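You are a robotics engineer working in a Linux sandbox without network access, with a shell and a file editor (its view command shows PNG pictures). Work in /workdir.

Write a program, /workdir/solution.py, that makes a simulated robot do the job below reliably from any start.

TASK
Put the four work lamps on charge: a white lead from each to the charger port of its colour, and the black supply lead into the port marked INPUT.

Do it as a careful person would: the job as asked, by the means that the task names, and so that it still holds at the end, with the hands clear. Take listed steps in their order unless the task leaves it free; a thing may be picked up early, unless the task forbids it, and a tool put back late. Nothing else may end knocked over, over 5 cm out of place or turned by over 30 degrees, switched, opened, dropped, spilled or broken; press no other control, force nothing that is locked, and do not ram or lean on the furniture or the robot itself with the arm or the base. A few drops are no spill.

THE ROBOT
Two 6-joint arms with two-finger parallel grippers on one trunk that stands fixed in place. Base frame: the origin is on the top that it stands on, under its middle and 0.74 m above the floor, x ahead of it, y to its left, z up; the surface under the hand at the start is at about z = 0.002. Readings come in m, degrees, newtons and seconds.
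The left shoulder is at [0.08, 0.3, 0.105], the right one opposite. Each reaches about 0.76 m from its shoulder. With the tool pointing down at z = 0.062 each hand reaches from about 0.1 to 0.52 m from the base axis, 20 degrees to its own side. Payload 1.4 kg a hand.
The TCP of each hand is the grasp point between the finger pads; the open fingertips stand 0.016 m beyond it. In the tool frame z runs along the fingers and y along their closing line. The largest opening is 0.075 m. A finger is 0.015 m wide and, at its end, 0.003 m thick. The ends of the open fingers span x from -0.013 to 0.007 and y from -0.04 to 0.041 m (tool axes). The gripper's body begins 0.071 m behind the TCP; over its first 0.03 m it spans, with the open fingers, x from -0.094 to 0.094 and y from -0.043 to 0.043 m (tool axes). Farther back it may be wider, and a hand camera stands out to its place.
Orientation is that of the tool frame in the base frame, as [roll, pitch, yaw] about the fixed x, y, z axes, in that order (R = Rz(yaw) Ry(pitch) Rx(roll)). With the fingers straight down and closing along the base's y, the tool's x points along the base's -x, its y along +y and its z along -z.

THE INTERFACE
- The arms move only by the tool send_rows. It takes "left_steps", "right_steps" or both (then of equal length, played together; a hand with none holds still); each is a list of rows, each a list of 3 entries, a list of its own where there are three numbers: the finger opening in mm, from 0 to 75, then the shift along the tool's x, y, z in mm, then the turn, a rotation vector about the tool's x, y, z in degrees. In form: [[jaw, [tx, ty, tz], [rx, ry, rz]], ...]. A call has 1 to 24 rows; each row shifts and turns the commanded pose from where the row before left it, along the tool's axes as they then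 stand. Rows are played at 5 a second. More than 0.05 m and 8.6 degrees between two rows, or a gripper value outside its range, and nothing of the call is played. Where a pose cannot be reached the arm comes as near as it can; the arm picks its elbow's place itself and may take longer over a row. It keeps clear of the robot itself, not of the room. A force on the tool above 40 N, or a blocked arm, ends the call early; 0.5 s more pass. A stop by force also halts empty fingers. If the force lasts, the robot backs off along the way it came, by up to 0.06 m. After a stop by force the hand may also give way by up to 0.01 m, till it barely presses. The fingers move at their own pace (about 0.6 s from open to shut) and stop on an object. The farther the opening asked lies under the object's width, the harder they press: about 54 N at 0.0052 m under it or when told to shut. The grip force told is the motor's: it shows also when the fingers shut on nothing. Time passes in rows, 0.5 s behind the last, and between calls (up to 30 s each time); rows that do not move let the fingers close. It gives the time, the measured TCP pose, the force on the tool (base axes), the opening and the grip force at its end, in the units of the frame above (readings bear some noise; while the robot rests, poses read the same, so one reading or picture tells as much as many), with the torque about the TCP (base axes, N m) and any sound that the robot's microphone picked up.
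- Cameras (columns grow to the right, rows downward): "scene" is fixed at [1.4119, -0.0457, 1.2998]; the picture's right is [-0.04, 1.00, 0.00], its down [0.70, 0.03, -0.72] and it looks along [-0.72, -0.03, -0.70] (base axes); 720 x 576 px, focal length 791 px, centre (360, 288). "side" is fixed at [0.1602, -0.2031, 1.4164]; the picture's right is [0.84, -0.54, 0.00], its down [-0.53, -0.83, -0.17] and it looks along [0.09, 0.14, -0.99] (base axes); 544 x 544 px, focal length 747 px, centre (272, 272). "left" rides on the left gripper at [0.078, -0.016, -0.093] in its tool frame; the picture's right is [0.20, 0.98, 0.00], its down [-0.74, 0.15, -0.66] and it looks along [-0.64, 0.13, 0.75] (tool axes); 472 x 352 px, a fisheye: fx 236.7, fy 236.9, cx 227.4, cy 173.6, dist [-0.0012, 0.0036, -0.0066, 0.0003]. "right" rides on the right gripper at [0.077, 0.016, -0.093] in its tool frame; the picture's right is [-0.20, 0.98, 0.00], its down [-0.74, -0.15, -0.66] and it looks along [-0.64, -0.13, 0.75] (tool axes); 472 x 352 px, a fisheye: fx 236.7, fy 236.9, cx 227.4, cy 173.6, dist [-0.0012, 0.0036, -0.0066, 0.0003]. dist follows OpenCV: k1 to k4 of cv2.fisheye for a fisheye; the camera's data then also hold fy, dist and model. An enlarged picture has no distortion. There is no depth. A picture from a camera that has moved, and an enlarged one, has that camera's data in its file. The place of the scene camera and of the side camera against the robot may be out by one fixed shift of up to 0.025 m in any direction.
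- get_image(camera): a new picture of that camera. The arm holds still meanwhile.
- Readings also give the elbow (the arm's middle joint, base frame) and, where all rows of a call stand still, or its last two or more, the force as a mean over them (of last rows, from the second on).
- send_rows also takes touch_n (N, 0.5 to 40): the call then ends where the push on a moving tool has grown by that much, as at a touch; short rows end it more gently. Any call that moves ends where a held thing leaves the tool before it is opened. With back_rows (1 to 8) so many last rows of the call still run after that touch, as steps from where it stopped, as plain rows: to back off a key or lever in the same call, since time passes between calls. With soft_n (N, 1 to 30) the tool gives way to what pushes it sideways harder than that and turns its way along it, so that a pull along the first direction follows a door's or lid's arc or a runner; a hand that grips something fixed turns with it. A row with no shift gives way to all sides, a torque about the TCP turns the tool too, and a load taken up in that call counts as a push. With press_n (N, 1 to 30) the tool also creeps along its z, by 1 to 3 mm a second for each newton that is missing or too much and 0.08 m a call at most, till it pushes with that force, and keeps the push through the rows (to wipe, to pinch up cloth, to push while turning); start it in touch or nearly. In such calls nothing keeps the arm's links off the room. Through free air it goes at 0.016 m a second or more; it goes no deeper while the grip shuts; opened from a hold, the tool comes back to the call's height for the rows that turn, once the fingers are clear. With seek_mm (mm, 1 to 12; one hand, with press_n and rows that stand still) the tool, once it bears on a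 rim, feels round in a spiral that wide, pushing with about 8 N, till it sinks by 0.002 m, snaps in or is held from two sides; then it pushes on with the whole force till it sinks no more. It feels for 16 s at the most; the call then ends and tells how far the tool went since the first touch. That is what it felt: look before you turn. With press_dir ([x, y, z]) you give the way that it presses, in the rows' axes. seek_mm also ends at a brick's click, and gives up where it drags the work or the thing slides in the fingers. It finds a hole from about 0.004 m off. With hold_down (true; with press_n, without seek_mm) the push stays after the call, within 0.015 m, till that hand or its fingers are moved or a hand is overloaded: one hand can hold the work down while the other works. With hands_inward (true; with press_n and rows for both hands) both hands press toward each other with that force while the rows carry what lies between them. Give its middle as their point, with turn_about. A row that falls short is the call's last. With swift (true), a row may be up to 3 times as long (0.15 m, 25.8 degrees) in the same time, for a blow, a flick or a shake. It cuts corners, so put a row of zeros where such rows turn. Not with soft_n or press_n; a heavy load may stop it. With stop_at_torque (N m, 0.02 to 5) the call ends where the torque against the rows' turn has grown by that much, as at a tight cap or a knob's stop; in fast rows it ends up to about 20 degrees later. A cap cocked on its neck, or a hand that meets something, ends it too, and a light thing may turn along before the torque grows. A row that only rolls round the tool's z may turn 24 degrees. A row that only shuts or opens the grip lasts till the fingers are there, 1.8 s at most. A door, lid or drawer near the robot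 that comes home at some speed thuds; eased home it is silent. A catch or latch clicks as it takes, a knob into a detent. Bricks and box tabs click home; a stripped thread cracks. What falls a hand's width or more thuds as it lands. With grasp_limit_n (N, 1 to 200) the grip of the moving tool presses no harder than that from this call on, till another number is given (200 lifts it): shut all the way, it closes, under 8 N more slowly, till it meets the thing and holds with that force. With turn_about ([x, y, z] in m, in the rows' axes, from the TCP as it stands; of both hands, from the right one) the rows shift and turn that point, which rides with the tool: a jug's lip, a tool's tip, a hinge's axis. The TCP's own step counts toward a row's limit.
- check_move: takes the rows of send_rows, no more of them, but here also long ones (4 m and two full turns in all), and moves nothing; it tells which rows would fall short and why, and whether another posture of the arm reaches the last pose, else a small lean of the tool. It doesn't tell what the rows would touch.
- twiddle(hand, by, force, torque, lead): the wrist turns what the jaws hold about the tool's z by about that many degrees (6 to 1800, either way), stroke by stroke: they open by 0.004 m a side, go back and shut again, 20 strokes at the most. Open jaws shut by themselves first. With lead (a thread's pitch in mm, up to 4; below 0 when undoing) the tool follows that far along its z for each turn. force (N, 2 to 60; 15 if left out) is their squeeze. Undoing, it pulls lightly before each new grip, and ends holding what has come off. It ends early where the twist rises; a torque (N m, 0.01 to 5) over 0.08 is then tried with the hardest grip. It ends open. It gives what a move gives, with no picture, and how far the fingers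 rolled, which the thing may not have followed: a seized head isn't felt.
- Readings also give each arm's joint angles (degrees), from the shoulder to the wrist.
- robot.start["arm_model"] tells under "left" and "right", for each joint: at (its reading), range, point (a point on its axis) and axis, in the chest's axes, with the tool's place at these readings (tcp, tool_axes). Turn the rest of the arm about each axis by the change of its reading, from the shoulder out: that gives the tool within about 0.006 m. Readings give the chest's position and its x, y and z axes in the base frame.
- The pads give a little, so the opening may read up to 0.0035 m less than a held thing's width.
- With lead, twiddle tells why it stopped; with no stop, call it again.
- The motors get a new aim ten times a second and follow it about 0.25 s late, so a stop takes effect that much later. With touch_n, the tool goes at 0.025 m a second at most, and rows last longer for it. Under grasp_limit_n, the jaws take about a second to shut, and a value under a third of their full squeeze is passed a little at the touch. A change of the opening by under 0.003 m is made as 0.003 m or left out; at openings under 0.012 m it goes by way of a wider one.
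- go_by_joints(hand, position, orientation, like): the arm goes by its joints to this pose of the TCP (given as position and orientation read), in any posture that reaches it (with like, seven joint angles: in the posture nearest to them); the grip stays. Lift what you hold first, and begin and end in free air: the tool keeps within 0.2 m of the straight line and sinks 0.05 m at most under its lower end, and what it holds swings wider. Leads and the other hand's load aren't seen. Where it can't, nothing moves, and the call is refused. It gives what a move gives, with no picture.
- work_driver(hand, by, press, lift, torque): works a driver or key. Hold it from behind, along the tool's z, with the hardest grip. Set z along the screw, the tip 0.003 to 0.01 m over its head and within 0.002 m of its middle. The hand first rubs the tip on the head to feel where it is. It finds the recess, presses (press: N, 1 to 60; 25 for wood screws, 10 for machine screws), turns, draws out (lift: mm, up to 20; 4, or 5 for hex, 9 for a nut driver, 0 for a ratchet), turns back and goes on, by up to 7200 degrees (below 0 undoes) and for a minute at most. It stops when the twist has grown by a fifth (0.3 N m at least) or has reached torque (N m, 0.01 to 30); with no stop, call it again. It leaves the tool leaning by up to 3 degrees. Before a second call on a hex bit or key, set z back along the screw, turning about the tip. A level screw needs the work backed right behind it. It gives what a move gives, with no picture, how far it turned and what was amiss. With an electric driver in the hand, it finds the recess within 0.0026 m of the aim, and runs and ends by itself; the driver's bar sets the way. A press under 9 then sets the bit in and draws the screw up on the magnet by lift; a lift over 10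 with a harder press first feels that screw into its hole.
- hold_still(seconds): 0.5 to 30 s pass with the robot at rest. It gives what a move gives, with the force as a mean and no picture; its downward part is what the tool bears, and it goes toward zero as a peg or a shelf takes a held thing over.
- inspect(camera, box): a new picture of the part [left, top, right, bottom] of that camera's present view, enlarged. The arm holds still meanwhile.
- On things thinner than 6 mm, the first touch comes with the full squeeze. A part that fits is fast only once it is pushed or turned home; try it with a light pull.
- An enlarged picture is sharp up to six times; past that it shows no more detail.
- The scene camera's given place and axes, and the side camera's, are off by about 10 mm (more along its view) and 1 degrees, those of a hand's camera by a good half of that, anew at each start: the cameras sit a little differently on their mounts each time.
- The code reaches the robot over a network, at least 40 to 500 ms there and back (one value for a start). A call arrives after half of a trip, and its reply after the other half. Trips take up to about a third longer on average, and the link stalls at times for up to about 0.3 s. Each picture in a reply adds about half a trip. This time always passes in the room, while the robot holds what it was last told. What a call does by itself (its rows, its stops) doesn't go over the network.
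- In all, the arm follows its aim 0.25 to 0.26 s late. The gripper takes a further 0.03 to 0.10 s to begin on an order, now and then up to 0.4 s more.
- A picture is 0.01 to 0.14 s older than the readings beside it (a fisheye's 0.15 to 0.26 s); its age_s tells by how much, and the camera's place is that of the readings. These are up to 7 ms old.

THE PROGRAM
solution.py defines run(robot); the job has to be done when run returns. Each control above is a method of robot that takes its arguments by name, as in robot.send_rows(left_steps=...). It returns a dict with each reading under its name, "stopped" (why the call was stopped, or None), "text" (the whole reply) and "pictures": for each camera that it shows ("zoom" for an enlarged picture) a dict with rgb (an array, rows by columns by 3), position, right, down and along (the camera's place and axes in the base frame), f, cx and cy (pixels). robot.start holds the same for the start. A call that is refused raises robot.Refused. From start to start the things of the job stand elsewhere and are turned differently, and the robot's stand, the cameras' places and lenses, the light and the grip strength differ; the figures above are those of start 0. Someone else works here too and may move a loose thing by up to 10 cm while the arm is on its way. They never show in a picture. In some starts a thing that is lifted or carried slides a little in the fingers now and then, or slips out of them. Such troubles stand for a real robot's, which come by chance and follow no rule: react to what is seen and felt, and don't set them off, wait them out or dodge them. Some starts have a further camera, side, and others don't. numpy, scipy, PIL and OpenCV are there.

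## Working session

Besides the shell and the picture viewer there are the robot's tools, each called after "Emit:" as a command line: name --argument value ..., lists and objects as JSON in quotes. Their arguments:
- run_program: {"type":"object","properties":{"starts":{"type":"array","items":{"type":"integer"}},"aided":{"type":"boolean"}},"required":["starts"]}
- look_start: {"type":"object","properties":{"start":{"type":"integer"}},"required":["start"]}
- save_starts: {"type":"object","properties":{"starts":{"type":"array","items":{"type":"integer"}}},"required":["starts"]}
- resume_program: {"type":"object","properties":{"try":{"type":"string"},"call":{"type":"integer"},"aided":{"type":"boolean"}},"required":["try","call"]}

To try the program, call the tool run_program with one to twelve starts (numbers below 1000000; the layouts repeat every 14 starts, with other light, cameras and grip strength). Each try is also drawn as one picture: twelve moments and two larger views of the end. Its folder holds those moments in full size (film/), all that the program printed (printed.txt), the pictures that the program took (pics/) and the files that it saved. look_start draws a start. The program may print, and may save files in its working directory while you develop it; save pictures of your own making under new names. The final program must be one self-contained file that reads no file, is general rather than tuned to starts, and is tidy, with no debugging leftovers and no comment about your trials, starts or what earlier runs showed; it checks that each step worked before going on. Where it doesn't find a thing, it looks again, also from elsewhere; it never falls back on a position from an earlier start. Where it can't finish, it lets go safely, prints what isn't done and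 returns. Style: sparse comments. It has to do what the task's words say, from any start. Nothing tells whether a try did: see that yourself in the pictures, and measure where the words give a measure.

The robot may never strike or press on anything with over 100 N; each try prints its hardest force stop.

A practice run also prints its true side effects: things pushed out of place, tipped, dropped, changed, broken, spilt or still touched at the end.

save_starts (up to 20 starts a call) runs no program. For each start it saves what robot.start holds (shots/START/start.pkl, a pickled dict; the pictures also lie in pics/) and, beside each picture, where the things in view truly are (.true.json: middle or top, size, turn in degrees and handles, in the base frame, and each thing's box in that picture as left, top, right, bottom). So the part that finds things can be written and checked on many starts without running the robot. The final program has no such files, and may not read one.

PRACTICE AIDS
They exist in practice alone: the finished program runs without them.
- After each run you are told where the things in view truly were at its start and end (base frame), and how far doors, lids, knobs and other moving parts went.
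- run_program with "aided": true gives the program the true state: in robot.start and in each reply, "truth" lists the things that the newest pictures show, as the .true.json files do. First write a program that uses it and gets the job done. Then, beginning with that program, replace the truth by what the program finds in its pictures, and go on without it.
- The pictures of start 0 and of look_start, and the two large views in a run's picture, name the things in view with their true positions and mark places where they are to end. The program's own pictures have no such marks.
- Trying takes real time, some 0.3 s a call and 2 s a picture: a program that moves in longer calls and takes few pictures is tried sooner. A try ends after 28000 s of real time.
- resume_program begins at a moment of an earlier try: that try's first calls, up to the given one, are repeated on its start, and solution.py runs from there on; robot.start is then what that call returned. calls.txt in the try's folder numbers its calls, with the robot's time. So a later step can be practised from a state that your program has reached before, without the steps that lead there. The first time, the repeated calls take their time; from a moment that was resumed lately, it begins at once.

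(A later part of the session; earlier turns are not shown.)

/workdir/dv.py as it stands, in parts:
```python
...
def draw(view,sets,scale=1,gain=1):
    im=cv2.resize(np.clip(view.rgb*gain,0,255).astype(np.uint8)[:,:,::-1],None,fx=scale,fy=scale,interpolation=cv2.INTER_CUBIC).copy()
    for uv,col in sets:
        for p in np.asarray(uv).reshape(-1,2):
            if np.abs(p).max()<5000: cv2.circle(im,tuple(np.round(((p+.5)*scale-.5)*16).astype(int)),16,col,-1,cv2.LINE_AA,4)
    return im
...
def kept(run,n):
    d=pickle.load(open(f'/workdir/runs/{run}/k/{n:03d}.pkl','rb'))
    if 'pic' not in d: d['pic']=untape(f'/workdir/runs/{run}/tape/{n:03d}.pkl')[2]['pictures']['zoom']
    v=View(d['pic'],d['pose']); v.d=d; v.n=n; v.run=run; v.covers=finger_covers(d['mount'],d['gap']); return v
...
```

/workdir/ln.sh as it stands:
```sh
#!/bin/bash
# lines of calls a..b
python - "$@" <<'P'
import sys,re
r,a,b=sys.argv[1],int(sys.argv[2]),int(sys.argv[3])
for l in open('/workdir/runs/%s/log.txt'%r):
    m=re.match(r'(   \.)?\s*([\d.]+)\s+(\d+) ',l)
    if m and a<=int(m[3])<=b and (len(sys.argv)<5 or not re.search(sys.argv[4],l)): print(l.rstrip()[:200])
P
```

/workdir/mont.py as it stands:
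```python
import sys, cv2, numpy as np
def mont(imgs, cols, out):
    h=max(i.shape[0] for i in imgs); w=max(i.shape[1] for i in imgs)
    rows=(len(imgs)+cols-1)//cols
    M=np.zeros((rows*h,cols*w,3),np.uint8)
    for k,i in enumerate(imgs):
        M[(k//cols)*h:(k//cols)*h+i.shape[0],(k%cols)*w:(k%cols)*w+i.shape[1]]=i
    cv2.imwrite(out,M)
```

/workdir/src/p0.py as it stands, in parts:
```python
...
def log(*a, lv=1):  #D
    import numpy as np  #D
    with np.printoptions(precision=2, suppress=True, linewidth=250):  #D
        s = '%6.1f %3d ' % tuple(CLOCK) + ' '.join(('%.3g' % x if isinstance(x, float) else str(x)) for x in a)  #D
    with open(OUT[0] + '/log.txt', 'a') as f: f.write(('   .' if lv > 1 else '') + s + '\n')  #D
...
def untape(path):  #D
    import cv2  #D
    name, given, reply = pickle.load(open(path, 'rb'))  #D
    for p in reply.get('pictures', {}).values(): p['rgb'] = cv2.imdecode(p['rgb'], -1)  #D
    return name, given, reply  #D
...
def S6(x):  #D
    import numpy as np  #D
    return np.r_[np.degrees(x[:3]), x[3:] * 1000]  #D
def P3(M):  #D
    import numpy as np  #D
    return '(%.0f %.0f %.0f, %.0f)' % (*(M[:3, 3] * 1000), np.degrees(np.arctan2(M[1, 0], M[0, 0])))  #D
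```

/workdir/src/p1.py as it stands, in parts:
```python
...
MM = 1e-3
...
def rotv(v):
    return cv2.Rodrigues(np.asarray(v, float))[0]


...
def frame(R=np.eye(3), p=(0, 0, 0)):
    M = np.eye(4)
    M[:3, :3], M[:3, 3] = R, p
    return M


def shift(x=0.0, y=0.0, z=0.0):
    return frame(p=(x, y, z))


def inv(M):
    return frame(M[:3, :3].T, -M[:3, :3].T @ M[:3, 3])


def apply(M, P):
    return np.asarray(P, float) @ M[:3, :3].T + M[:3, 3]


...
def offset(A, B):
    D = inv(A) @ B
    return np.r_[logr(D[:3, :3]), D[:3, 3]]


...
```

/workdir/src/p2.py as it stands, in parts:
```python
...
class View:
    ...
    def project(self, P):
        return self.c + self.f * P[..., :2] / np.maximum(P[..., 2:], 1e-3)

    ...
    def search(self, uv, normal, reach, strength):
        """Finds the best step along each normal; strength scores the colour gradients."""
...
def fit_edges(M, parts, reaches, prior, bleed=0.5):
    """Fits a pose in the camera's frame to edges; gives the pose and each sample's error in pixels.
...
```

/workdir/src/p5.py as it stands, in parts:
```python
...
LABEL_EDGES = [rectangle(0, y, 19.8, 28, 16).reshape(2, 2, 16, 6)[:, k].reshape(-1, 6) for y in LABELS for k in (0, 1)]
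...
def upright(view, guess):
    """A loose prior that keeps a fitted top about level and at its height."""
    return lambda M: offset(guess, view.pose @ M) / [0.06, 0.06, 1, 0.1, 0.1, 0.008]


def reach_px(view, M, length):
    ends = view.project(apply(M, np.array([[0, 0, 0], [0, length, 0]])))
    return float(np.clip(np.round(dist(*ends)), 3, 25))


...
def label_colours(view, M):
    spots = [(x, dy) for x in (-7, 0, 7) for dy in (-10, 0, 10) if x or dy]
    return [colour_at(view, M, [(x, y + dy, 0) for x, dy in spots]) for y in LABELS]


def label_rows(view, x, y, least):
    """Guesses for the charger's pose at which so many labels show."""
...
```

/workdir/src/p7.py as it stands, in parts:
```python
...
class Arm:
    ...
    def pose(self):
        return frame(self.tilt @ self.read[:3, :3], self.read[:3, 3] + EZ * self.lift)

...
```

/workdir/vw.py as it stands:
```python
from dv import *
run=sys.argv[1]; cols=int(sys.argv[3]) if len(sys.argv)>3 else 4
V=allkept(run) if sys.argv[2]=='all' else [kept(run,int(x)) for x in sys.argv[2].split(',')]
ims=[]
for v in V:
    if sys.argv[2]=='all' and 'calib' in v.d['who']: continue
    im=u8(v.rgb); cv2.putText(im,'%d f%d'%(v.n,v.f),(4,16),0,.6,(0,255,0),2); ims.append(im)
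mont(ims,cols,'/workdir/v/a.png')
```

Emit:
run_program --starts '[17]'

```text
start 17: the program ran to its end; ended at 1416 s after 941 calls; force stops 0; side effects: none; picture: runs/030_start17/film.png
truly, at the start (base frame, m): white lead middle [0.425, -0.378, 0.004]; white flat plug middle [0.316, -0.371, 0.007], turned 101.0 degrees; white round plug middle [0.326, -0.424, 0.007], turned 101.0 degrees; white lead middle [0.408, -0.273, 0.004]; white flat plug middle [0.3, -0.26, 0.007], turned 97.0 degrees; white round plug middle [0.306, -0.313, 0.007], turned 97.0 degrees; white lead middle [0.43, 0.058, 0.004]; white flat plug middle [0.321, 0.054, 0.007], turned 78.0 degrees; white round plug middle [0.332, 0.107, 0.007], turned 78.0 degrees; white lead middle [0.41, 0.198, 0.004]; white flat plug middle [0.3, 0.196, 0.007], turned 77.0 degrees; white round plug middle [0.313, 0.248, 0.007], turned 77.0 degrees; black supply lead middle [0.358, -0.017, 0.004]; black round plug middle [0.326, -0.086, 0.007], turned 91.0 degrees; lantern deck middle [0.382, 0.468, 0.028], turned 82.0 degrees; led board middle [0.211, 0.382, 0.043], turned 90.0 degrees
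truly, at the end (base frame, m): white lead middle [0.332, -0.278, 0.014]; white flat plug middle [0.234, -0.179, 0.028], turned 90.0 degrees; white round plug middle [0.233, -0.375, 0.028], turned 91.0 degrees; white lead middle [0.333, -0.177, 0.013]; white flat plug middle [0.234, -0.083, 0.027], turned 90.0 degrees; white round plug middle [0.233, -0.27, 0.028], turned 91.0 degrees; white lead middle [0.322, -0.021, 0.014]; white flat plug middle [0.234, -0.147, 0.028], turned 91.0 degrees; white round plug middle [0.233, 0.104, 0.028], turned 90.0 degrees; white lead middle [0.326, 0.097, 0.01]; white flat plug middle [0.245, -0.047, 0.007], turned 134.0 degrees; white round plug middle [0.233, 0.204, 0.028], turned 90.0 degrees; black supply lead middle [0.321, -0.047, 0.007]; black round plug middle [0.233, -0.115, 0.028], turned 90.0 degrees; lantern deck middle [0.382, 0.468, 0.028], turned 82.0 degrees; led board middle [0.211, 0.382, 0.043], turned 90.0 degrees
Not plugged in: blue port (last trouble: it is not to be seen where it stood)
```

```bash
cd /workdir; grep "INJECT\|TROUBLE\|SERVE\|refind\|END\|plug \|STOPPED\|lay\|blind\|stance" runs/030_start17/log.txt | cut -c1-190
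```

```text
 174.9  77 plug flat (288 -263 6, -177) 0.977 (294 -317 6, -177)
 174.9  77 plug flat (300 -376 5, -174) 0.973 (304 -430 6, -173)
 174.9  77 plug flat (289 197 5, 167) 0.96 (302 250 6, 167)
 174.9  77 plug flat (308 53 6, 168) 0.934 (319 106 6, 168)
 174.9  77 plug round (302 250 6, 167) 0.908 (289 197 5, 167)
 174.9  77 plug round (319 106 6, 168) 0.897 (308 53 6, 168)
 174.9  77 plug round (294 -317 6, -177) 0.883 (288 -263 6, -177)
 174.9  77 plug round (304 -430 6, -173) 0.765 (300 -376 5, -174)
 174.9  77 plug black (324 -86 6, 178) 0.812 
 174.9  77 SERVE INPUT
   . 185.0  80 pic 80 right fetch/pick/refind
 185.0  80 refind black (324 -86 6, 178) -> (315 -80 6, 177) 0.798
 200.3  88 INJECT black dropped on the way
 207.8  92 TROUBLE serve injected drop serve/insert/drop
 211.7  95 SERVE INPUT
   . 213.4  97 pic 97 right fetch/pick/refind
 213.4  97 refind black (288 -96 7, -180) -> (286 -90 9, 176) 0.686
 287.3 154 SERVE green lamp
   . 298.7 159 pic 159 left fetch/pick/refind
 298.7 159 refind round (319 106 6, 168) -> (319 106 5, 168) 0.942
 313.6 167 INJECT round dropped silently over the port
 325.5 174 TROUBLE serve a plug slipped out serve/insert/insert/line_up/line_up/hold_of
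 330.4 177 SERVE green lamp
   . 335.0 181 pic 181 left fetch/pick/refind
 335.0 181 refind round (248 101 7, -179) -> (251 103 7, -179) 0.952
 398.0 233 SERVE green port
   . 409.5 238 pic 238 right fetch/pick/refind
 409.5 238 refind flat (308 53 6, 168) -> (311 66 7, 163) 0.997
 474.4 290 SERVE yellow lamp
   . 481.3 294 pic 294 right shove/pick/refind
 481.3 294 refind flat (288 -263 6, -177) -> (287 -260 6, -177) 0.947
   . 500.4 304 pic 304 right serve/shove/lay
 500.4 304 lay [ 310.   -213.51] [ 310.   -213.51] 0
   . 511.4 310 pic 310 right fetch/pick/refind
 511.4 310 refind round (294 -317 6, -177) -> (293 -313 6, -177) 0.884
 542.4 330 INJECT round dropped at the hole
 546.1 332 TROUBLE serve injected drop serve/insert/insert/line_up/drop
 551.9 336 SERVE yellow lamp
   . 556.3 340 pic 340 right fetch/pick/refind
 556.3 340 refind round (234 -268 7, 179) -> (237 -267 7, 177) 0.81
 615.9 388 SERVE yellow port
   . 622.3 392 pic 392 right fetch/pick/refind
 622.3 392 refind flat (293 -214 7, 180) -> (295 -211 5, 180) 0.943
 725.1 476 stance 28.5 0
 767.8 513 SERVE red lamp
   . 776.0 517 pic 517 right shove/pick/refind
 776.0 517 refind flat (300 -376 5, -174) -> (303 -372 5, -173) 0.95
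   . 792.8 526 pic 526 right serve/shove/lay
 792.8 526 lay [ 310.   -313.51] [ 310.   -313.51] 0
   . 803.6 532 pic 532 right fetch/pick/refind
 803.6 532 refind round (304 -430 6, -173) -> (312 -427 6, -173) 0.94
 866.2 580 SERVE red port
   . 872.5 584 pic 584 right fetch/pick/refind
 872.5 584 refind flat (293 -314 7, 180) -> (293 -311 5, 180) 0.932
 890.7 594 INJECT flat dropped on the way
 898.3 598 TROUBLE serve injected drop serve/insert/drop
 902.1 601 SERVE red port
   . 908.1 605 pic 605 right fetch/pick/refind
 908.1 605 refind flat (272 -242 7, -180) -> (264 -231 7, 157) 0.94
 979.5 661 SERVE blue lamp
   . 990.4 666 pic 666 left shove/pick/refind
 990.4 666 refind flat (289 197 5, 167) -> (286 196 5, 167) 0.975
   .1009.3 676 pic 676 left serve/shove/lay
1009.3 676 lay [310.   156.49] [310.   156.49] 0
1017.8 680 INJECT lamp moved
   .1050.9 698 pic 698 left fetch/pick/refind
1050.9 698 refind round (302 250 6, 167) -> (301 250 5, 167) 0.934
1072.2 710 TROUBLE serve the lamp has been moved serve/insert/insert
   .1076.5 713 pic 713 left attempt/put_down/lay
1076.5 713 lay [310.   246.49] [310.   246.49] 0
1086.5 718 SERVE blue lamp
1100.0 728 TROUBLE serve it is not to be seen where it stood serve/settle/carry/sight
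1106.2 731 SERVE blue lamp
1121.7 741 TROUBLE serve it is not to be seen where it stood serve/settle/carry/sight
1127.9 744 SERVE blue lamp
   .1180.0 771 pic 771 left fetch/pick/refind
1180.0 771 refind round (293 246 7, 180) -> (297 247 5, 180) 0.867
1245.4 823 SERVE blue port
   .1252.2 827 pic 827 left fetch/pick/refind
1252.2 827 refind flat (293 156 7, 180) -> (295 155 6, -171) 0.889
1293.5 854 INJECT flat dropped silently at the hole
1323.2 876 TROUBLE serve it is not to be seen where it stood serve/confirm/depth_in/sight_port/sight
1328.0 878 SERVE blue port
1329.8 881 TROUBLE serve it is not to be seen where it stood serve/confirm/depth_in/sight_port/sight
1334.7 883 SERVE blue port
1336.5 886 TROUBLE serve it is not to be seen where it stood serve/confirm/depth_in/sight_port/sight
1341.5 888 SERVE blue port
1343.2 891 TROUBLE serve it is not to be seen where it stood serve/confirm/depth_in/sight_port/sight
1348.1 893 SERVE blue port
1349.9 896 TROUBLE serve it is not to be seen where it stood serve/confirm/depth_in/sight_port/sight
1354.8 898 SERVE blue port
1356.6 901 TROUBLE serve it is not to be seen where it stood serve/confirm/depth_in/sight_port/sight
1415.7 941 END ['blue port']
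```

```bash
cd /workdir && ./ln.sh 030_start17 718 770 " short |move " | cut -c1-170; ./ln.sh 030_start17 850 882 " short " | cut -c1-190; python vw.py 030_start17 727,728,875,876,880,881 3
```

```text
1086.5 718 SERVE blue lamp
   .1088.7 720 pic 720 left settle/visit/sight
   .1088.7 720 trim left [ 1.3   0.61 -0.02] 0.169
1088.7 720 visit blue (211 278 54, 0)
   .1094.3 723 pic 723 left settle/carry/sight
   .1094.3 723 trim left [ 1.41  0.52 -0.02] 0.493
1094.3 723 over lamp 0 [ -0.08  -0.39   0.04   0.2    0.25 -41.59]
   .1096.8 725 pic 725 left settle/carry/sight
   .1096.8 725 trim left [ 1.47  0.52 -0.02] 0.652
1096.8 725 over lamp 0 [  0.61   0.07  -0.38   0.11  -1.01 -22.35]
   .1100.0 727 pic 727 left settle/carry/sight
   .1100.0 728 pic 728 left settle/carry/sight
1100.0 728 TROUBLE serve it is not to be seen where it stood serve/settle/carry/sight
1106.2 731 SERVE blue lamp
   .1110.6 733 pic 733 left settle/visit/sight
   .1110.6 733 trim left [ 1.34  0.64 -0.02] 0.321
1110.6 733 visit blue (212 278 54, 0)
   .1116.1 736 pic 736 left settle/carry/sight
   .1116.1 736 trim left [ 1.37  0.56 -0.02] 0.507
1116.1 736 over lamp 0 [ -0.15  -0.33  -0.26   0.69   2.02 -41.31]
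   .1118.7 738 pic 738 left settle/carry/sight
   .1118.7 738 trim left [ 1.46  0.42 -0.02] 0.673
1118.7 738 over lamp 0 [  0.1    0.36  -0.19   0.82  -0.46 -21.77]
   .1121.7 740 pic 740 left settle/carry/sight
   .1121.7 741 pic 741 left settle/carry/sight
1121.7 741 TROUBLE serve it is not to be seen where it stood serve/settle/carry/sight
1127.9 744 SERVE blue lamp
   .1132.3 746 pic 746 left settle/visit/sight
   .1132.3 746 trim left [ 1.31  0.56 -0.02] 0.175
1132.3 746 visit blue (212 278 54, 1)
   .1137.8 749 pic 749 left settle/carry/sight
   .1137.8 749 trim left [ 1.43  0.47 -0.02] 0.523
1137.8 749 over lamp 0 [  0.26  -0.36   0.2    0.26   1.3  -39.62]
   .1140.6 751 pic 751 left settle/carry/sight
   .1140.6 751 trim left [ 1.46  0.45 -0.02] 0.501
1140.6 751 over lamp 0 [ -0.36  -0.14   0.16   0.74   0.44 -23.9 ]
   .1143.6 753 pic 753 left settle/carry/sight
1143.6 753 astride [-0.16 -0.04  0.53 -0.09  0.02  0.3 ] [ 0.09 -0.02  0.85] [-2.6 -0.3 -0.8]
   .1149.0 756 pic 756 left settle/carry/sight
1149.0 756 carried (193 196 118, -0) [-0.01  0.05 -0.05  0.12  0.01 -0.03] [ 0.6 -0.2 -3.8] 0.07
   .1163.7 762 pic 762 left settle/visit/sight
   .1163.7 762 trim left [ 1.88  0.07 -0.01] -0.333
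1163.7 762 visit blue (195 200 54, -0)
1170.0 764 pushed [223.1  193.4   31.77] [ 2.2 -1.1 -0.1]
   .1174.5 767 pic 767 left square/visit/sight
   .1174.5 767 trim left [ 1.77  0.04 -0.01] -0.498
1174.5 767 visit blue (183 200 54, -0)
   .1177.0 769 pic 769 left settle/visit/sight
   .1177.0 769 trim left [ 1.84  0.06 -0.01] -0.632
1177.0 769 visit blue (183 200 54, -0)
   .1288.7 850 move left [243.46 -56.55  40.37] err [ 0.54 -0.85 -1.34] [-0.01  0.21 -0.03 -0.22 -0.    0.25] [ 0.12 -0.39  0.44 -0.06  0.09 -0.14]
   .1288.7 851 pic 851 left tip/sight_port/sight
   .1288.7 851 tip [-0.   -0.02  0.19 -2.79  0.82 -1.57] F [ 0.9 -0.7 -0.6] site [ 201.91 -120.89   55.44] [-0.1   0.13  0.25]
   .1291.2 852 move left [243.21 -56.67  40.61] err [0.19 0.37 0.32] [-0.07  0.09 -0.19  0.26 -0.05  0.01] [ 0.05 -0.3   0.1   0.18  0.02 -0.13]
   .1291.2 853 pic 853 left tip/sight_port/sight
   .1291.2 853 tip [-0.   -0.01  0.18 -2.07 -0.12  0.91] F [-1.6  0.8 -1.2] site [ 201.96 -120.69   54.82] [-0.    0.25  0.16]
   .1293.5 854 move left [243.33 -56.5   40.03] err [-0.23 -0.7   0.7 ] [ 0.06 -0.16  0.08 -0.14 -0.03  0.24] [ 0.04  0.08  0.07 -0.16  0.01 -0.14]
1293.5 854 lined up [-2.07 -0.12  0.91]
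1293.5 854 INJECT flat dropped silently at the hole
   .1298.6 857 move left [234.33 -56.53  40.07] err [-0.03 -0.07  0.86] [-0.01 -0.24  0.17 -0.14 -0.03  0.07] [ 0.97 -1.    1.74 -0.57  0.06  0.89]
   .1298.6 858 pic 858 left tip/sight_port/sight
   .1298.6 858 tip [ 0.08  0.08  0.05  6.8  -0.12  0.43] F [ 0.6 -0.2  0.3] site [ 201.78 -120.91   55.34] [-0.11  0.25  0.19]
   .1301.2 861 pic 861 left tip/sight_port/sight
   .1301.2 861 tip [-0.46 -2.7  -0.4  19.49 -2.84  3.58] F [ 4.3 -2.5  0.2] site [ 199.96 -120.52   55.43] [0.15 0.59 0.14]
1301.2 861 push 5 [0. 0. 0.] [19.49 -2.84  3.58] [ 4.3 -2.5  0.2]
   .1304.0 864 pic 864 left tip/sight_port/sight
   .1304.0 864 tip [-0.13 -1.09 -0.01 19.53 -2.74  3.04] F [ 9.2 -5.3  0.1] site [ 198.45 -120.7    55.95] [0.08 0.69 0.01]
1304.0 864 push 5 [0. 0. 0.] [19.53 -2.74  3.04] [ 9.2 -5.3  0.1]
   .1306.5 867 pic 867 left tip/sight_port/sight
   .1306.5 867 tip [-0.05 -0.97  0.01 19.51 -2.71  3.  ] F [12.3 -5.4  2.1] site [ 197.36 -120.95   56.04] [ 0.06  0.91 -0.11]
1306.5 867 push 8 [0. 0. 0.] [19.51 -2.71  3.  ] [12.3 -5.4  2.1]
   .1312.5 870 move left [221.   -54.2   68.23] err [ 1.  -0.7  2.2] [-0.04 -0.42  0.08 -0.29  0.08 -0.02] [-0.   -0.81 -4.48  5.29 -0.    0.  ]
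   .1314.3 871 move left [222.  -54.9  82. ] err [0.4  1.4  2.93] [-0.14 -1.02  0.84 -0.53  0.03 -0.03] [ 0.   -0.18 -2.36  2.54 -0.    0.  ]
   .1319.7 873 move left [397.7 294.4 115.1] err [-2.3   2.5   0.43] [-0.37 -0.86  1.1  -0.52  0.06 -0.22] [-58.92  -2.6   -2.4    8.5    0.04 -59.36]
   .1323.2 874 move right [255.47 -57.04  82.  ] err [-2.37  2.54  1.71] [ 0.38 -0.1  -0.27  0.2  -0.48 -0.01] [44.91 -2.43 13.3  -4.06 -0.85 44.86]
   .1323.2 875 pic 875 right depth_in/sight_port/sight
   .1323.2 876 pic 876 right depth_in/sight_port/sight
1323.2 876 TROUBLE serve it is not to be seen where it stood serve/confirm/depth_in/sight_port/sight
1328.0 878 SERVE blue port
   .1329.8 879 move right [255.47 -57.04  82.  ] err [-0.77 -0.36  0.51] [-0.04 -0.05 -0.01  0.19 -0.21 -0.08] [-0.36  0.14  0.25 -0.21  0.61  0.04]
   .1329.8 880 pic 880 right depth_in/sight_port/sight
   .1329.8 881 pic 881 right depth_in/sight_port/sight
1329.8 881 TROUBLE serve it is not to be seen where it stood serve/confirm/depth_in/sight_port/sight
```

View /workdir/v/a.png

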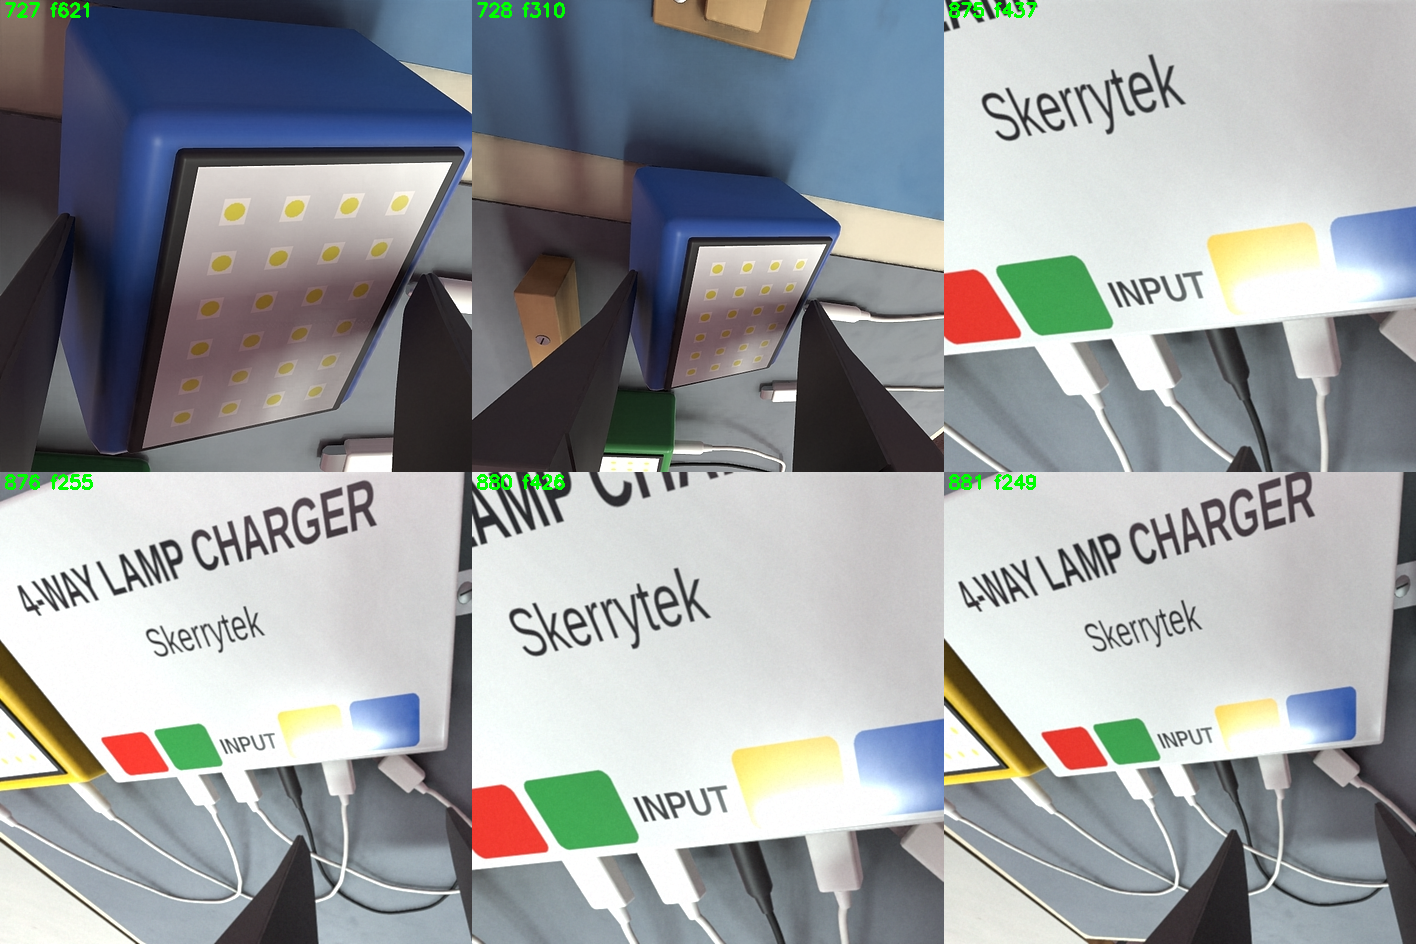

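```bash
cd /workdir && ./ln.sh 030_start17 724 728 | cut -c1-200; grep "charger\|trim right" runs/030_start17/log.txt | tail -4; cat > t56.py <<'E'
from dv import *
ims=[]
guess=shift(0.20186,-0.12089,0.0554)
cols=['red','green','yellow','blue']
for n in (875,876,880,881):
    v=kept('030_start17',n)
    x,middle=guess[:2,3]
    for g in itertools.chain([guess],label_rows(v,(x-.05,x+.05),(middle-.12,middle+.12),2)):
        M=inv(v.pose)@g; wide=reach_px(v,M,3.5*MM)
        M,e=fit_edges(M,lambda M:[(v,edges,enters_white) for edges in LABEL_EDGES],(wide,wide,wide//2+1,3,2),upright(v,g),1.0)
        print(n,P3(g),wide,S6(offset(np.eye(4),v.pose@M)),len(e),(e<1).sum(),np.isfinite(e).sum(),label_colours(v,v.pose@M))
        ims.append(draw(v,[(v.project(apply(M,np.vstack(LABEL_EDGES)[:,:3])),(0,0,0))],1))
mont(ims[:8],4,'v/a.png')
E
python t56.py
```

```text
   .1096.8 724 move left [209.85 276.3   78.  ] err [-1.05  0.1  -0.81] [-0.17  0.45 -0.07  0.19 -0.23  0.27] [ 0.44  0.49  4.02 -4.3   0.34  0.48]
   .1096.8 725 pic 725 left settle/carry/sight
   .1096.8 725 trim left [ 1.47  0.52 -0.02] 0.652
1096.8 725 over lamp 0 [  0.61   0.07  -0.38   0.11  -1.01 -22.35]
   .1100.0 726 move left [209.81 276.29  55.  ] err [11.49  0.61  8.45] [-0.16 -0.42 -1.54 -0.6   1.61  0.12] [ 0.12  0.44  4.89 -5.92  0.18 -0.25]
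   .1100.0 727 pic 727 left settle/carry/sight
   .1100.0 728 pic 728 left settle/carry/sight
1100.0 728 TROUBLE serve it is not to be seen where it stood serve/settle/carry/sight
   .1402.5 932 trim right [ 3.03  0.9  -0.08] -0.531
   .1405.2 934 trim right [ 3.46  1.21 -0.08] -0.967
   .1409.0 937 trim right [ 3.56 -0.57 -0.03] -1.52
   .1411.6 939 trim right [ 3.95 -0.27 -0.04] -1.76
875 (202 -121 55, 0) 13.0 [  -3.42   -4.41   -0.31  200.13 -122.51   55.99] 164 29 31 [None, 'red', None, None]
875 (197 -191 54, -4) 12.0 [  -0.08    2.87   -5.79  196.09 -194.36   47.36] 100 85 85 [None, None, 'red', 'green']
875 (206 -94 54, -8) 13.0 [  2.3    1.74  -5.11 204.53 -95.24  53.75] 191 66 67 ['red', 'green', None, 'blue']
875 (213 -8 54, -10) 14.0 [  7.02   0.56  -4.05 211.69  -9.07  59.8 ] 103 74 74 ['yellow', None, None, None]
875 (197 -127 54, 4) 12.0 [  -1.35   -6.52    2.2   196.7  -127.19   50.61] 162 24 28 [None, 'red', None, None]
876 (202 -121 55, 0) 7.0 [   1.49   -2.97    0.82  198.81 -121.47   56.37] 256 41 49 ['yellow', 'red', None, None]
876 (192 -184 54, -10) 8.0 [  -0.52    3.55   -7.57  194.55 -186.33   50.28] 163 68 70 [None, 'yellow', 'red', 'green']
876 (206 -88 54, -6) 8.0 [  1.35   1.72  -5.32 205.27 -89.44  53.25] 256 102 108 ['red', 'green', None, None]
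876 (164 -215 54, -2) 7.0 [   0.03   -1.55   -2.07  163.75 -216.61   54.04] 96 22 23 [None, None, 'yellow', None]
876 (161 -152 54, 10) 8.0 [   1.41   -0.45   10.64  160.67 -152.63   52.95] 166 24 28 [None, 'yellow', None, None]
880 (202 -121 55, 0) 12.0 [  -3.49   -3.77   -0.79  200.87 -122.95   56.32] 165 32 35 [None, 'red', None, None]
880 (195 -191 54, -6) 12.0 [   0.03    2.74   -5.71  196.62 -194.77   47.59] 101 86 86 [None, None, 'red', 'green']
880 (206 -95 54, -6) 13.0 [  2.26   1.78  -5.11 205.1  -95.96  53.63] 194 76 76 ['red', 'green', None, 'blue']
880 (212 -8 54, -6) 15.0 [  6.44   0.44  -4.09 212.28  -9.4   59.48] 105 74 74 ['yellow', None, None, None]
880 (197 -127 54, 2) 12.0 [  -0.69   -6.06    1.89  196.98 -126.73   52.27] 163 24 30 [None, 'red', None, None]
881 (202 -121 55, 0) 7.0 [  -3.13   -1.48   -1.04  200.37 -126.47   48.41] 256 57 71 ['yellow', 'red', None, None]
881 (194 -185 54, -8) 7.0 [  -0.84    2.89   -6.83  195.92 -187.25   50.07] 163 81 82 [None, 'yellow', 'red', 'green']
881 (206 -89 54, -6) 8.0 [  1.3    1.95  -5.32 205.74 -89.59  53.8 ] 256 102 110 ['red', 'green', None, None]
881 (165 -217 54, -2) 7.0 [   0.35    2.37   -6.35  163.25 -217.05   54.11] 96 22 25 [None, None, 'yellow', None]
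881 (212 -8 54, -6) 9.0 [  5.01  -0.47  -4.34 212.55  -9.2   58.16] 128 98 98 ['yellow', 'blue', None, None]
```

View /workdir/v/a.png

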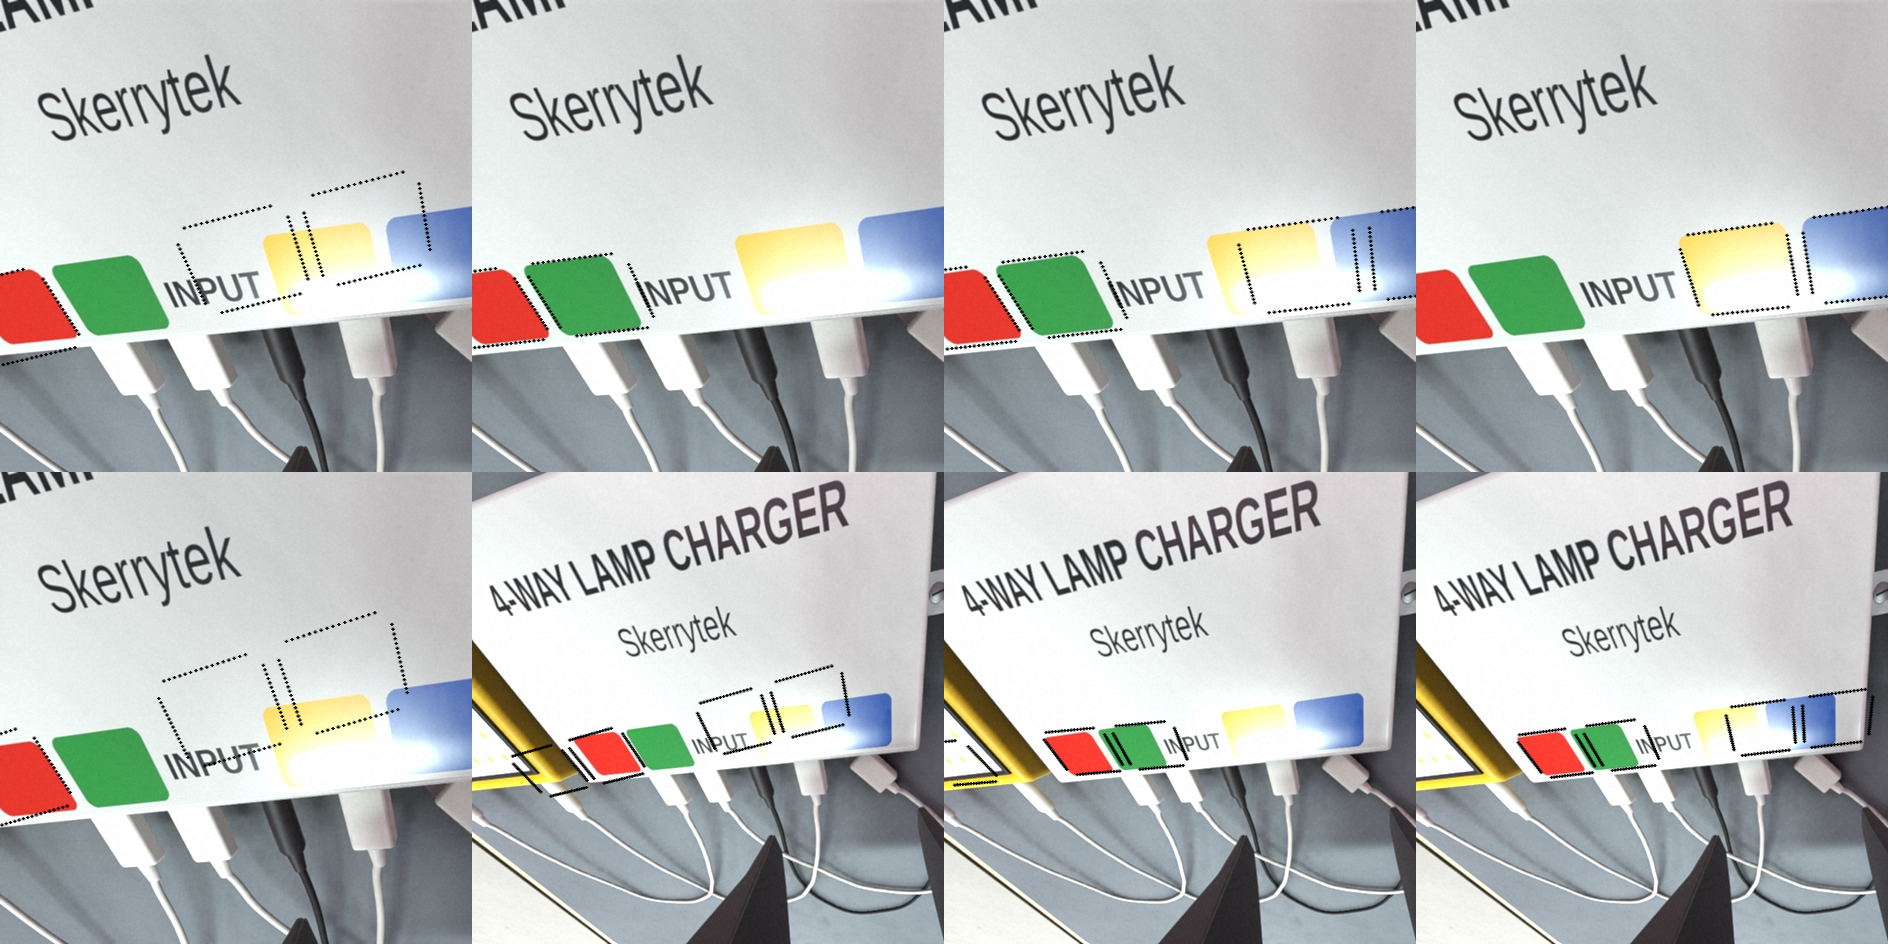

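```bash
cd /workdir && python - <<'E'
from dv import *
for n in (724,726,739,752,874):
    name,given,r=untape('/workdir/runs/030_start17/tape/%03d.pkl'%n)
    print(n,name,len(list(given.values())[0]),[ (k,v) for k,v in r.items() if k not in ('text','pictures') and ('left' in k if n<800 else 'right' in k) or 'reach' in k]); print([l for l in r['text'].splitlines() if not l.startswith(('left_','right_','t:','chest'))])
E
grep "trim right" runs/030_start17/log.txt | awk '$2<880 || $3<880' | tail -22 | head -12; grep "charger\|mount" runs/030_start17/log.txt | head; ./ln.sh 030_start17 920 941 "move " | cut -c1-150
```

```text
724 send_rows 5 [('left_position', [0.2088, 0.2764, 0.0767]), ('left_orientation', [-179.9, 1.4, 90.3]), ('left_ft_force', [2.3, -0.6, -0.7]), ('left_torque', [0.0, 0.02, 0.02]), ('left_finger_gap', 0.0745), ('left_grip_force', 0.1), ('left_joint angles', [23.1, -24.4, 0.0, 134.3, 69.6, 88.7, -66.7]), ('left_elbow', [-0.022, 0.3349, 0.3452]), ("left joints allow a turn about the tool's z of", [40.0, -200.0])]
["left joints allow a turn about the tool's z of: [40.0, -200.0]"]
726 send_rows 7 [('left_position', [0.2213, 0.2769, 0.0628]), ('left_orientation', [176.5, 1.0, 90.2]), ('left_ft_force', [1.0, -1.1, 6.3]), ('left_torque', [-0.05, -0.19, 0.05]), ('left_finger_gap', 0.0748), ('left_grip_force', 1.0), ('left_joint angles', [23.0, -24.4, 0.0, 137.8, 63.0, 90.4, -66.8]), ('left_elbow', [-0.022, 0.3349, 0.3452]), ("left joints allow a turn about the tool's z of", [30.0, -60.0])]
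["left joints allow a turn about the tool's z of: [30.0, -60.0]"]
739 send_rows 7 [('left_position', [0.2205, 0.2773, 0.0629]), ('left_orientation', [176.4, 0.9, 90.5]), ('left_ft_force', [-0.3, 0.7, 6.9]), ('left_torque', [-0.03, -0.21, 0.02]), ('left_finger_gap', 0.0748), ('left_grip_force', 0.7), ('left_joint angles', [23.1, -24.6, 0.0, 137.9, 63.0, 90.6, -66.3]), ('left_elbow', [-0.023, 0.3348, 0.345]), ("left joints allow a turn about the tool's z of", [30.0, -60.0])]
["left joints allow a turn about the tool's z of: [30.0, -60.0]"]
752 send_rows 7 [('left_position', [0.2101, 0.2764, 0.0542]), ('left_orientation', [179.4, 1.5, 90.2]), ('left_ft_force', [-2.6, -0.3, -0.8]), ('left_torque', [-0.01, -0.01, -0.01]), ('left_finger_gap', 0.0745), ('left_grip_force', 0.0), ('left_joint angles', [23.1, -23.9, 0.0, 139.3, 63.5, 88.9, -66.6]), ('left_elbow', [-0.0201, 0.334, 0.3457]), ("left joints allow a turn about the tool's z of", [40.0, -60.0])]
["left joints allow a turn about the tool's z of: [40.0, -60.0]"]
874 send_rows 13 [('right_position', [0.2531, -0.0545, 0.0829]), ('right_orientation', [-171.3, 2.5, -179.6]), ('right_ft_force', [-0.7, -0.1, 0.1]), ('right_torque', [0.03, 0.06, 0.02]), ('right_finger_gap', 0.0704), ('right_grip_force', 0.1), ('right_joint angles', [49.7, 20.2, 0.0, 90.4, 74.4, 97.5, 49.9]), ('right_elbow', [0.1321, -0.2151, 0.353]), ("right joints allow a turn about the tool's z of", [60.0, -180.0])]
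["right joints allow a turn about the tool's z of: [60.0, -180.0]"]
   . 287.3 153 trim right [ 1.79  2.32 -0.04] -0.316
   . 431.0 250 trim right [ 1.91  2.   -0.04] 0.0195
   . 474.4 289 trim right [ 2.03  2.02 -0.03] 0.192
   . 478.4 292 trim right [3.08 0.89 0.  ] -0.673
   . 531.3 321 trim right [ 3.3   1.3  -0.01] -1
   . 553.6 338 trim right [3.16 1.06 0.  ] -0.544
   . 573.2 350 trim right [ 3.31  1.34 -0.01] -1.05
   . 613.3 385 trim right [3.15 1.02 0.  ] -0.628
   . 615.9 387 trim right [ 3.33  1.21 -0.  ] -0.834
   . 619.2 390 trim right [ 3.3   1.19 -0.  ] -0.67
   . 644.1 404 trim right [ 1.63  2.37 -0.05] -0.268
   . 721.9 471 trim right [ 1.52  2.24 -0.05] -0.0233
   6.6   5 mount right [ 0.69 -0.24  0.36 -3.    2.44  7.54] 0.986
  16.8  11 mount left [ 0.84 -0.32  0.36 -4.4  -5.03  0.41] 0.968
   .  23.9  14 pic 14 right survey/find_the_charger/overview
  23.9  14 charger (212 -111 54, -4) ['red', 'green', 'yellow', 'blue']
   .1388.6 920 pic 920 right depth_in/sight_port/sight
   .1388.6 920 trim right [ 1.57  2.31 -0.13] -0.105
   .1388.6 921 pic 921 right <lambda>/confirm/depth_in
1388.6 921 seated yellow port 8.59 1
   .1391.9 923 pic 923 right depth_in/sight_port/sight
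   .1391.9 923 trim right [ 1.7   2.06 -0.12] 0.349
   .1391.9 924 pic 924 right <lambda>/confirm/depth_in
1391.9 924 seated INPUT 8.55 1
   .1395.3 926 pic 926 right depth_in/sight_port/sight
   .1395.3 926 trim right [ 1.95  2.05 -0.12] 0.195
   .1395.3 927 pic 927 right <lambda>/confirm/depth_in
1395.3 927 seated green port 9.16 1
   .1398.8 929 pic 929 right depth_in/sight_port/sight
   .1398.8 929 trim right [ 2.36  1.81 -0.11] 0.053
   .1398.8 930 pic 930 right <lambda>/confirm/depth_in
1398.8 930 seated red port 9.36 1
   .1402.5 932 pic 932 right confirm/visit/sight
   .1402.5 932 trim right [ 3.03  0.9  -0.08] -0.531
1402.5 932 visit yellow (186 -268 54, -4)
   .1405.2 934 pic 934 right depth_in/sight_port/sight
   .1405.2 934 trim right [ 3.46  1.21 -0.08] -0.967
   .1405.2 935 pic 935 right <lambda>/confirm/depth_in
1405.2 935 seated yellow lamp 9.36 1
   .1409.0 937 pic 937 right confirm/visit/sight
   .1409.0 937 trim right [ 3.56 -0.57 -0.03] -1.52
1409.0 937 visit red (182 -376 54, -4)
   .1411.6 939 pic 939 right depth_in/sight_port/sight
   .1411.6 939 trim right [ 3.95 -0.27 -0.04] -1.76
   .1411.6 940 pic 940 right <lambda>/confirm/depth_in
1411.6 940 seated red lamp 9.37 1
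1415.7 941 END ['blue port']
```

```bash
cd /workdir && ./ln.sh 030_start17 605 666 " short |move " | cut -c1-170 | grep "trim\|seated\|SERVE"; ./ln.sh 030_start17 880 919 " short |move " | cut -c1-170 | grep "trim\|seated\|SERVE"; python vw.py 030_start17 659,660 3
```

```text
   . 930.7 616 trim right [ 2.46  1.79 -0.05] 0.377
   . 979.5 660 trim right [9.13 2.74 0.03] 0.813
 979.5 661 seated red port 9.69 0.95
 979.5 661 SERVE blue lamp
   . 987.3 664 trim left [ 1.7   0.11 -0.01] -0.374
1334.7 883 SERVE blue port
1341.5 888 SERVE blue port
1348.1 893 SERVE blue port
1354.8 898 SERVE blue port
   .1368.1 906 trim left [ 1.78  0.07 -0.01] -0.373
   .1370.7 908 trim left [ 1.71  0.45 -0.02] -0.93
1370.7 909 seated blue lamp 9.55 1
   .1374.3 911 trim left [ 2.12 -0.5  -0.  ] -1.34
   .1376.9 913 trim left [ 2.04 -0.15 -0.01] -1.67
1376.9 914 seated green lamp 9.38 1
   .1384.7 917 trim right [ 1.96  2.52 -0.12] -4.05
1384.7 918 seated yellow port 2.86 0.175Traceback (most recent call last):
  File "/workdir/vw.py", line 3, in <module>
    V=allkept(run) if sys.argv[2]=='all' else [kept(run,int(x)) for x in sys.argv[2].split(',')]
                                               ~~~~^^^^^^^^^^^^
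  File "/workdir/dv.py", line 19, in kept
    d=pickle.load(open(f'/workdir/runs/{run}/k/{n:03d}.pkl','rb'))
                  ~~~~^^^^^^^^^^^^^^^^^^^^^^^^^^^^^^^^^^^^^^^^^^^
FileNotFoundError: [Errno 2] No such file or directory: '/workdir/runs/030_start17/k/659.pkl'
```

View /workdir/v/a.png

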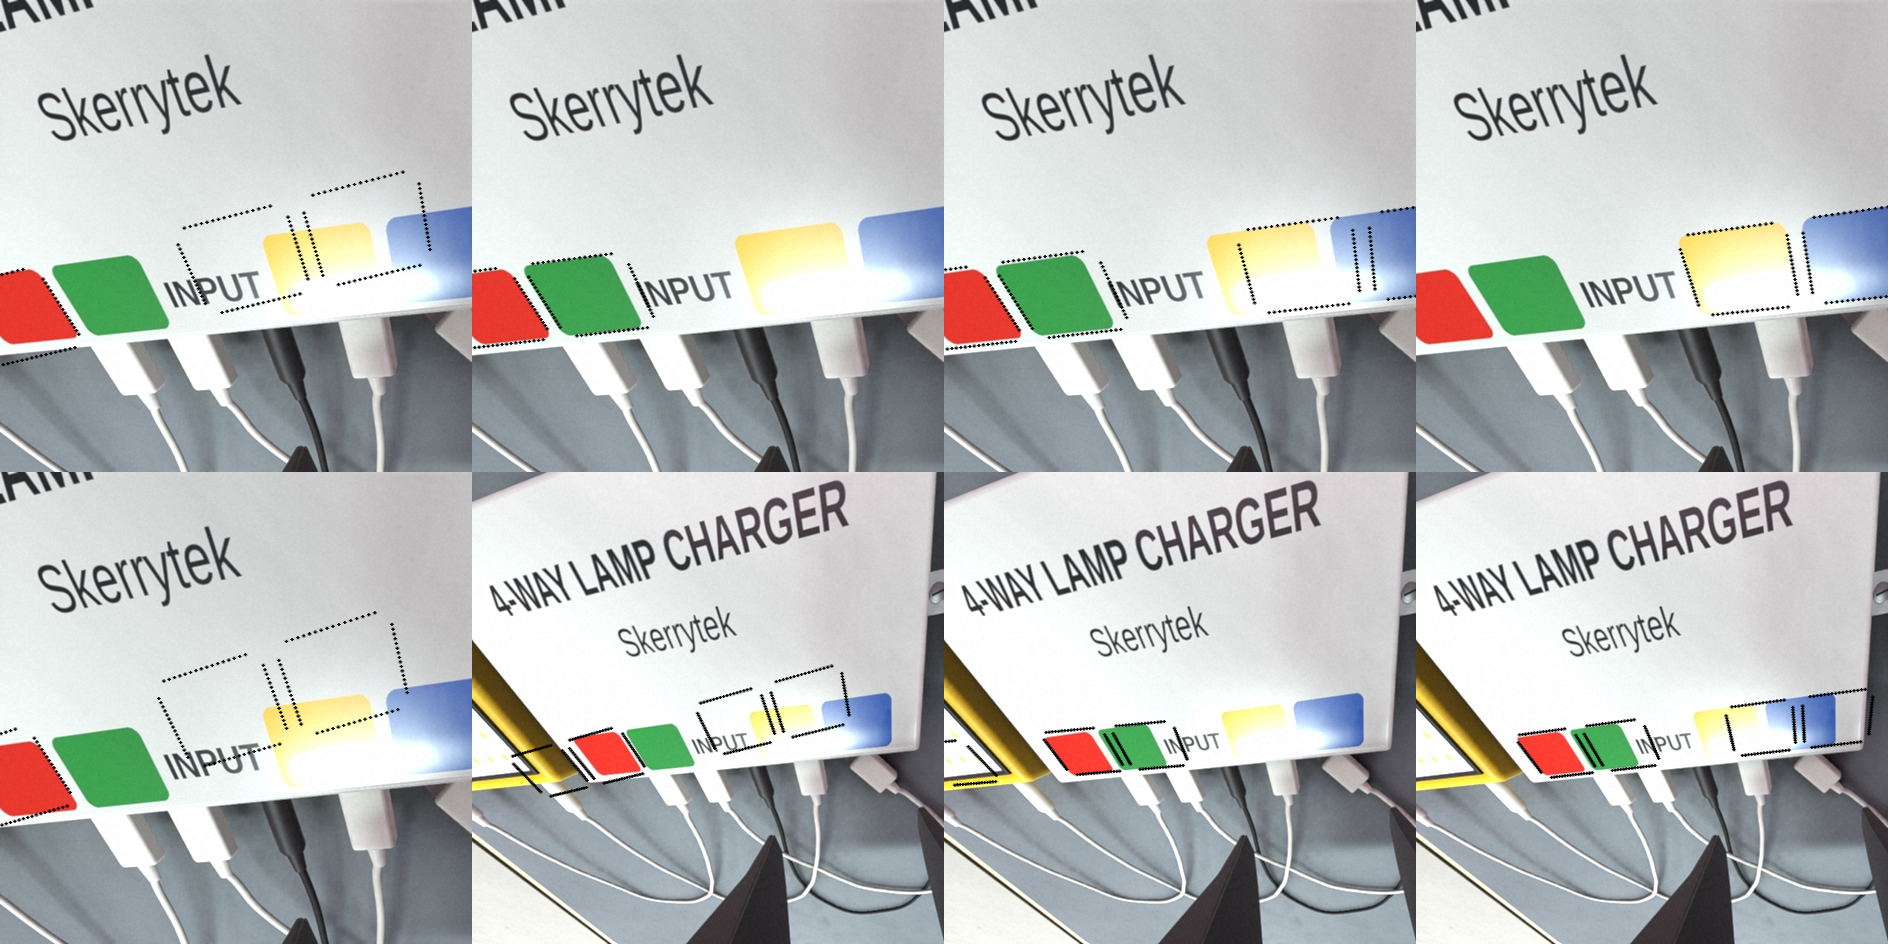

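```bash
cd /workdir && ./ln.sh 030_start17 650 660 " short |move " | cut -c1-170; cat > t56.py <<'E'
from dv import *
ims=[]
v=kept('030_start17',660)
import re
l=[l for l in open('runs/030_start17/log.txt') if ' tip ' in l and int(re.search(r'[\d.]+\s+(\d+) ',l[4:])[1])<660][-1]
a=[np.array(x.split(),float) for x in re.findall(r'\[(.*?)\]',l)]
guess=frame(rotv(np.radians(a[3])),a[2]/1000)
cols=['red','green','yellow','blue']
x,middle=guess[:2,3]
for g in itertools.chain([guess],label_rows(v,(x-.05,x+.05),(middle-.12,middle+.12),2)):
    M=inv(v.pose)@g; wide=reach_px(v,M,3.5*MM)
    M,e=fit_edges(M,lambda M:[(v,edges,enters_white) for edges in LABEL_EDGES],(wide,wide,wide//2+1,3,2),upright(v,g),1.0)
    print(P3(g),wide,S6(offset(np.eye(4),v.pose@M)),len(e),(e<1).sum(),np.isfinite(e).sum(),label_colours(v,v.pose@M))
    ims.append(draw(v,[(v.project(apply(M,np.vstack(LABEL_EDGES)[:,:3])),(0,0,0))],1.3))
mont(ims[:3],3,'v/a.png')
E
python t56.py
```

```text
   . 965.6 650 pic 650 right tip/sight_port/sight
   . 965.6 650 tip [-0.58 -1.16 -0.19  9.32  0.18  0.69] F [20.  -1.8 -1.6] site [ 207.05 -111.04   55.66] [ 0.24  1.17 -3.45]
 965.6 650 push 17 [0. 0. 0.] [9.32 0.18 0.69] [20.  -1.8 -1.6]
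   . 968.3 653 pic 653 right tip/sight_port/sight
   . 968.3 653 tip [-0.58 -1.08 -0.04  9.33  0.17  0.7 ] F [22.5 -2.2 -3.1] site [ 206.04 -111.38   55.6 ] [ 0.25  1.34 -3.3 ]
 968.3 653 push 20 [0. 0. 0.] [9.33 0.17 0.7 ] [22.5 -2.2 -3.1]
   . 979.5 660 pic 660 right depth_in/sight_port/sight
   . 979.5 660 trim right [9.13 2.74 0.03] 0.813
(206 -111 56, -3) 16.0 [   0.14    0.16   -4.1   207.79 -109.69   54.32] 151 53 56 ['red', 'green', 'yellow', None]
(213 -114 54, -4) 14.0 [  -6.67   -1.29   -4.54  214.37 -110.55   44.62] 169 116 120 ['red', 'green', None, None]
(207 -206 54, -2) 11.0 [   0.53    0.39   -3.81  206.78 -205.87   53.74] 128 125 128 [None, None, 'red', 'green']
(207 -51 54, 14) 24.0 [ -1.32   0.96  14.   208.61 -48.7   44.67] 100 15 24 [None, None, None, None]
(212 -146 54, -4) 13.0 [  -4.      3.12   -4.69  210.4  -147.73   56.47] 189 65 70 [None, 'red', None, None]
```

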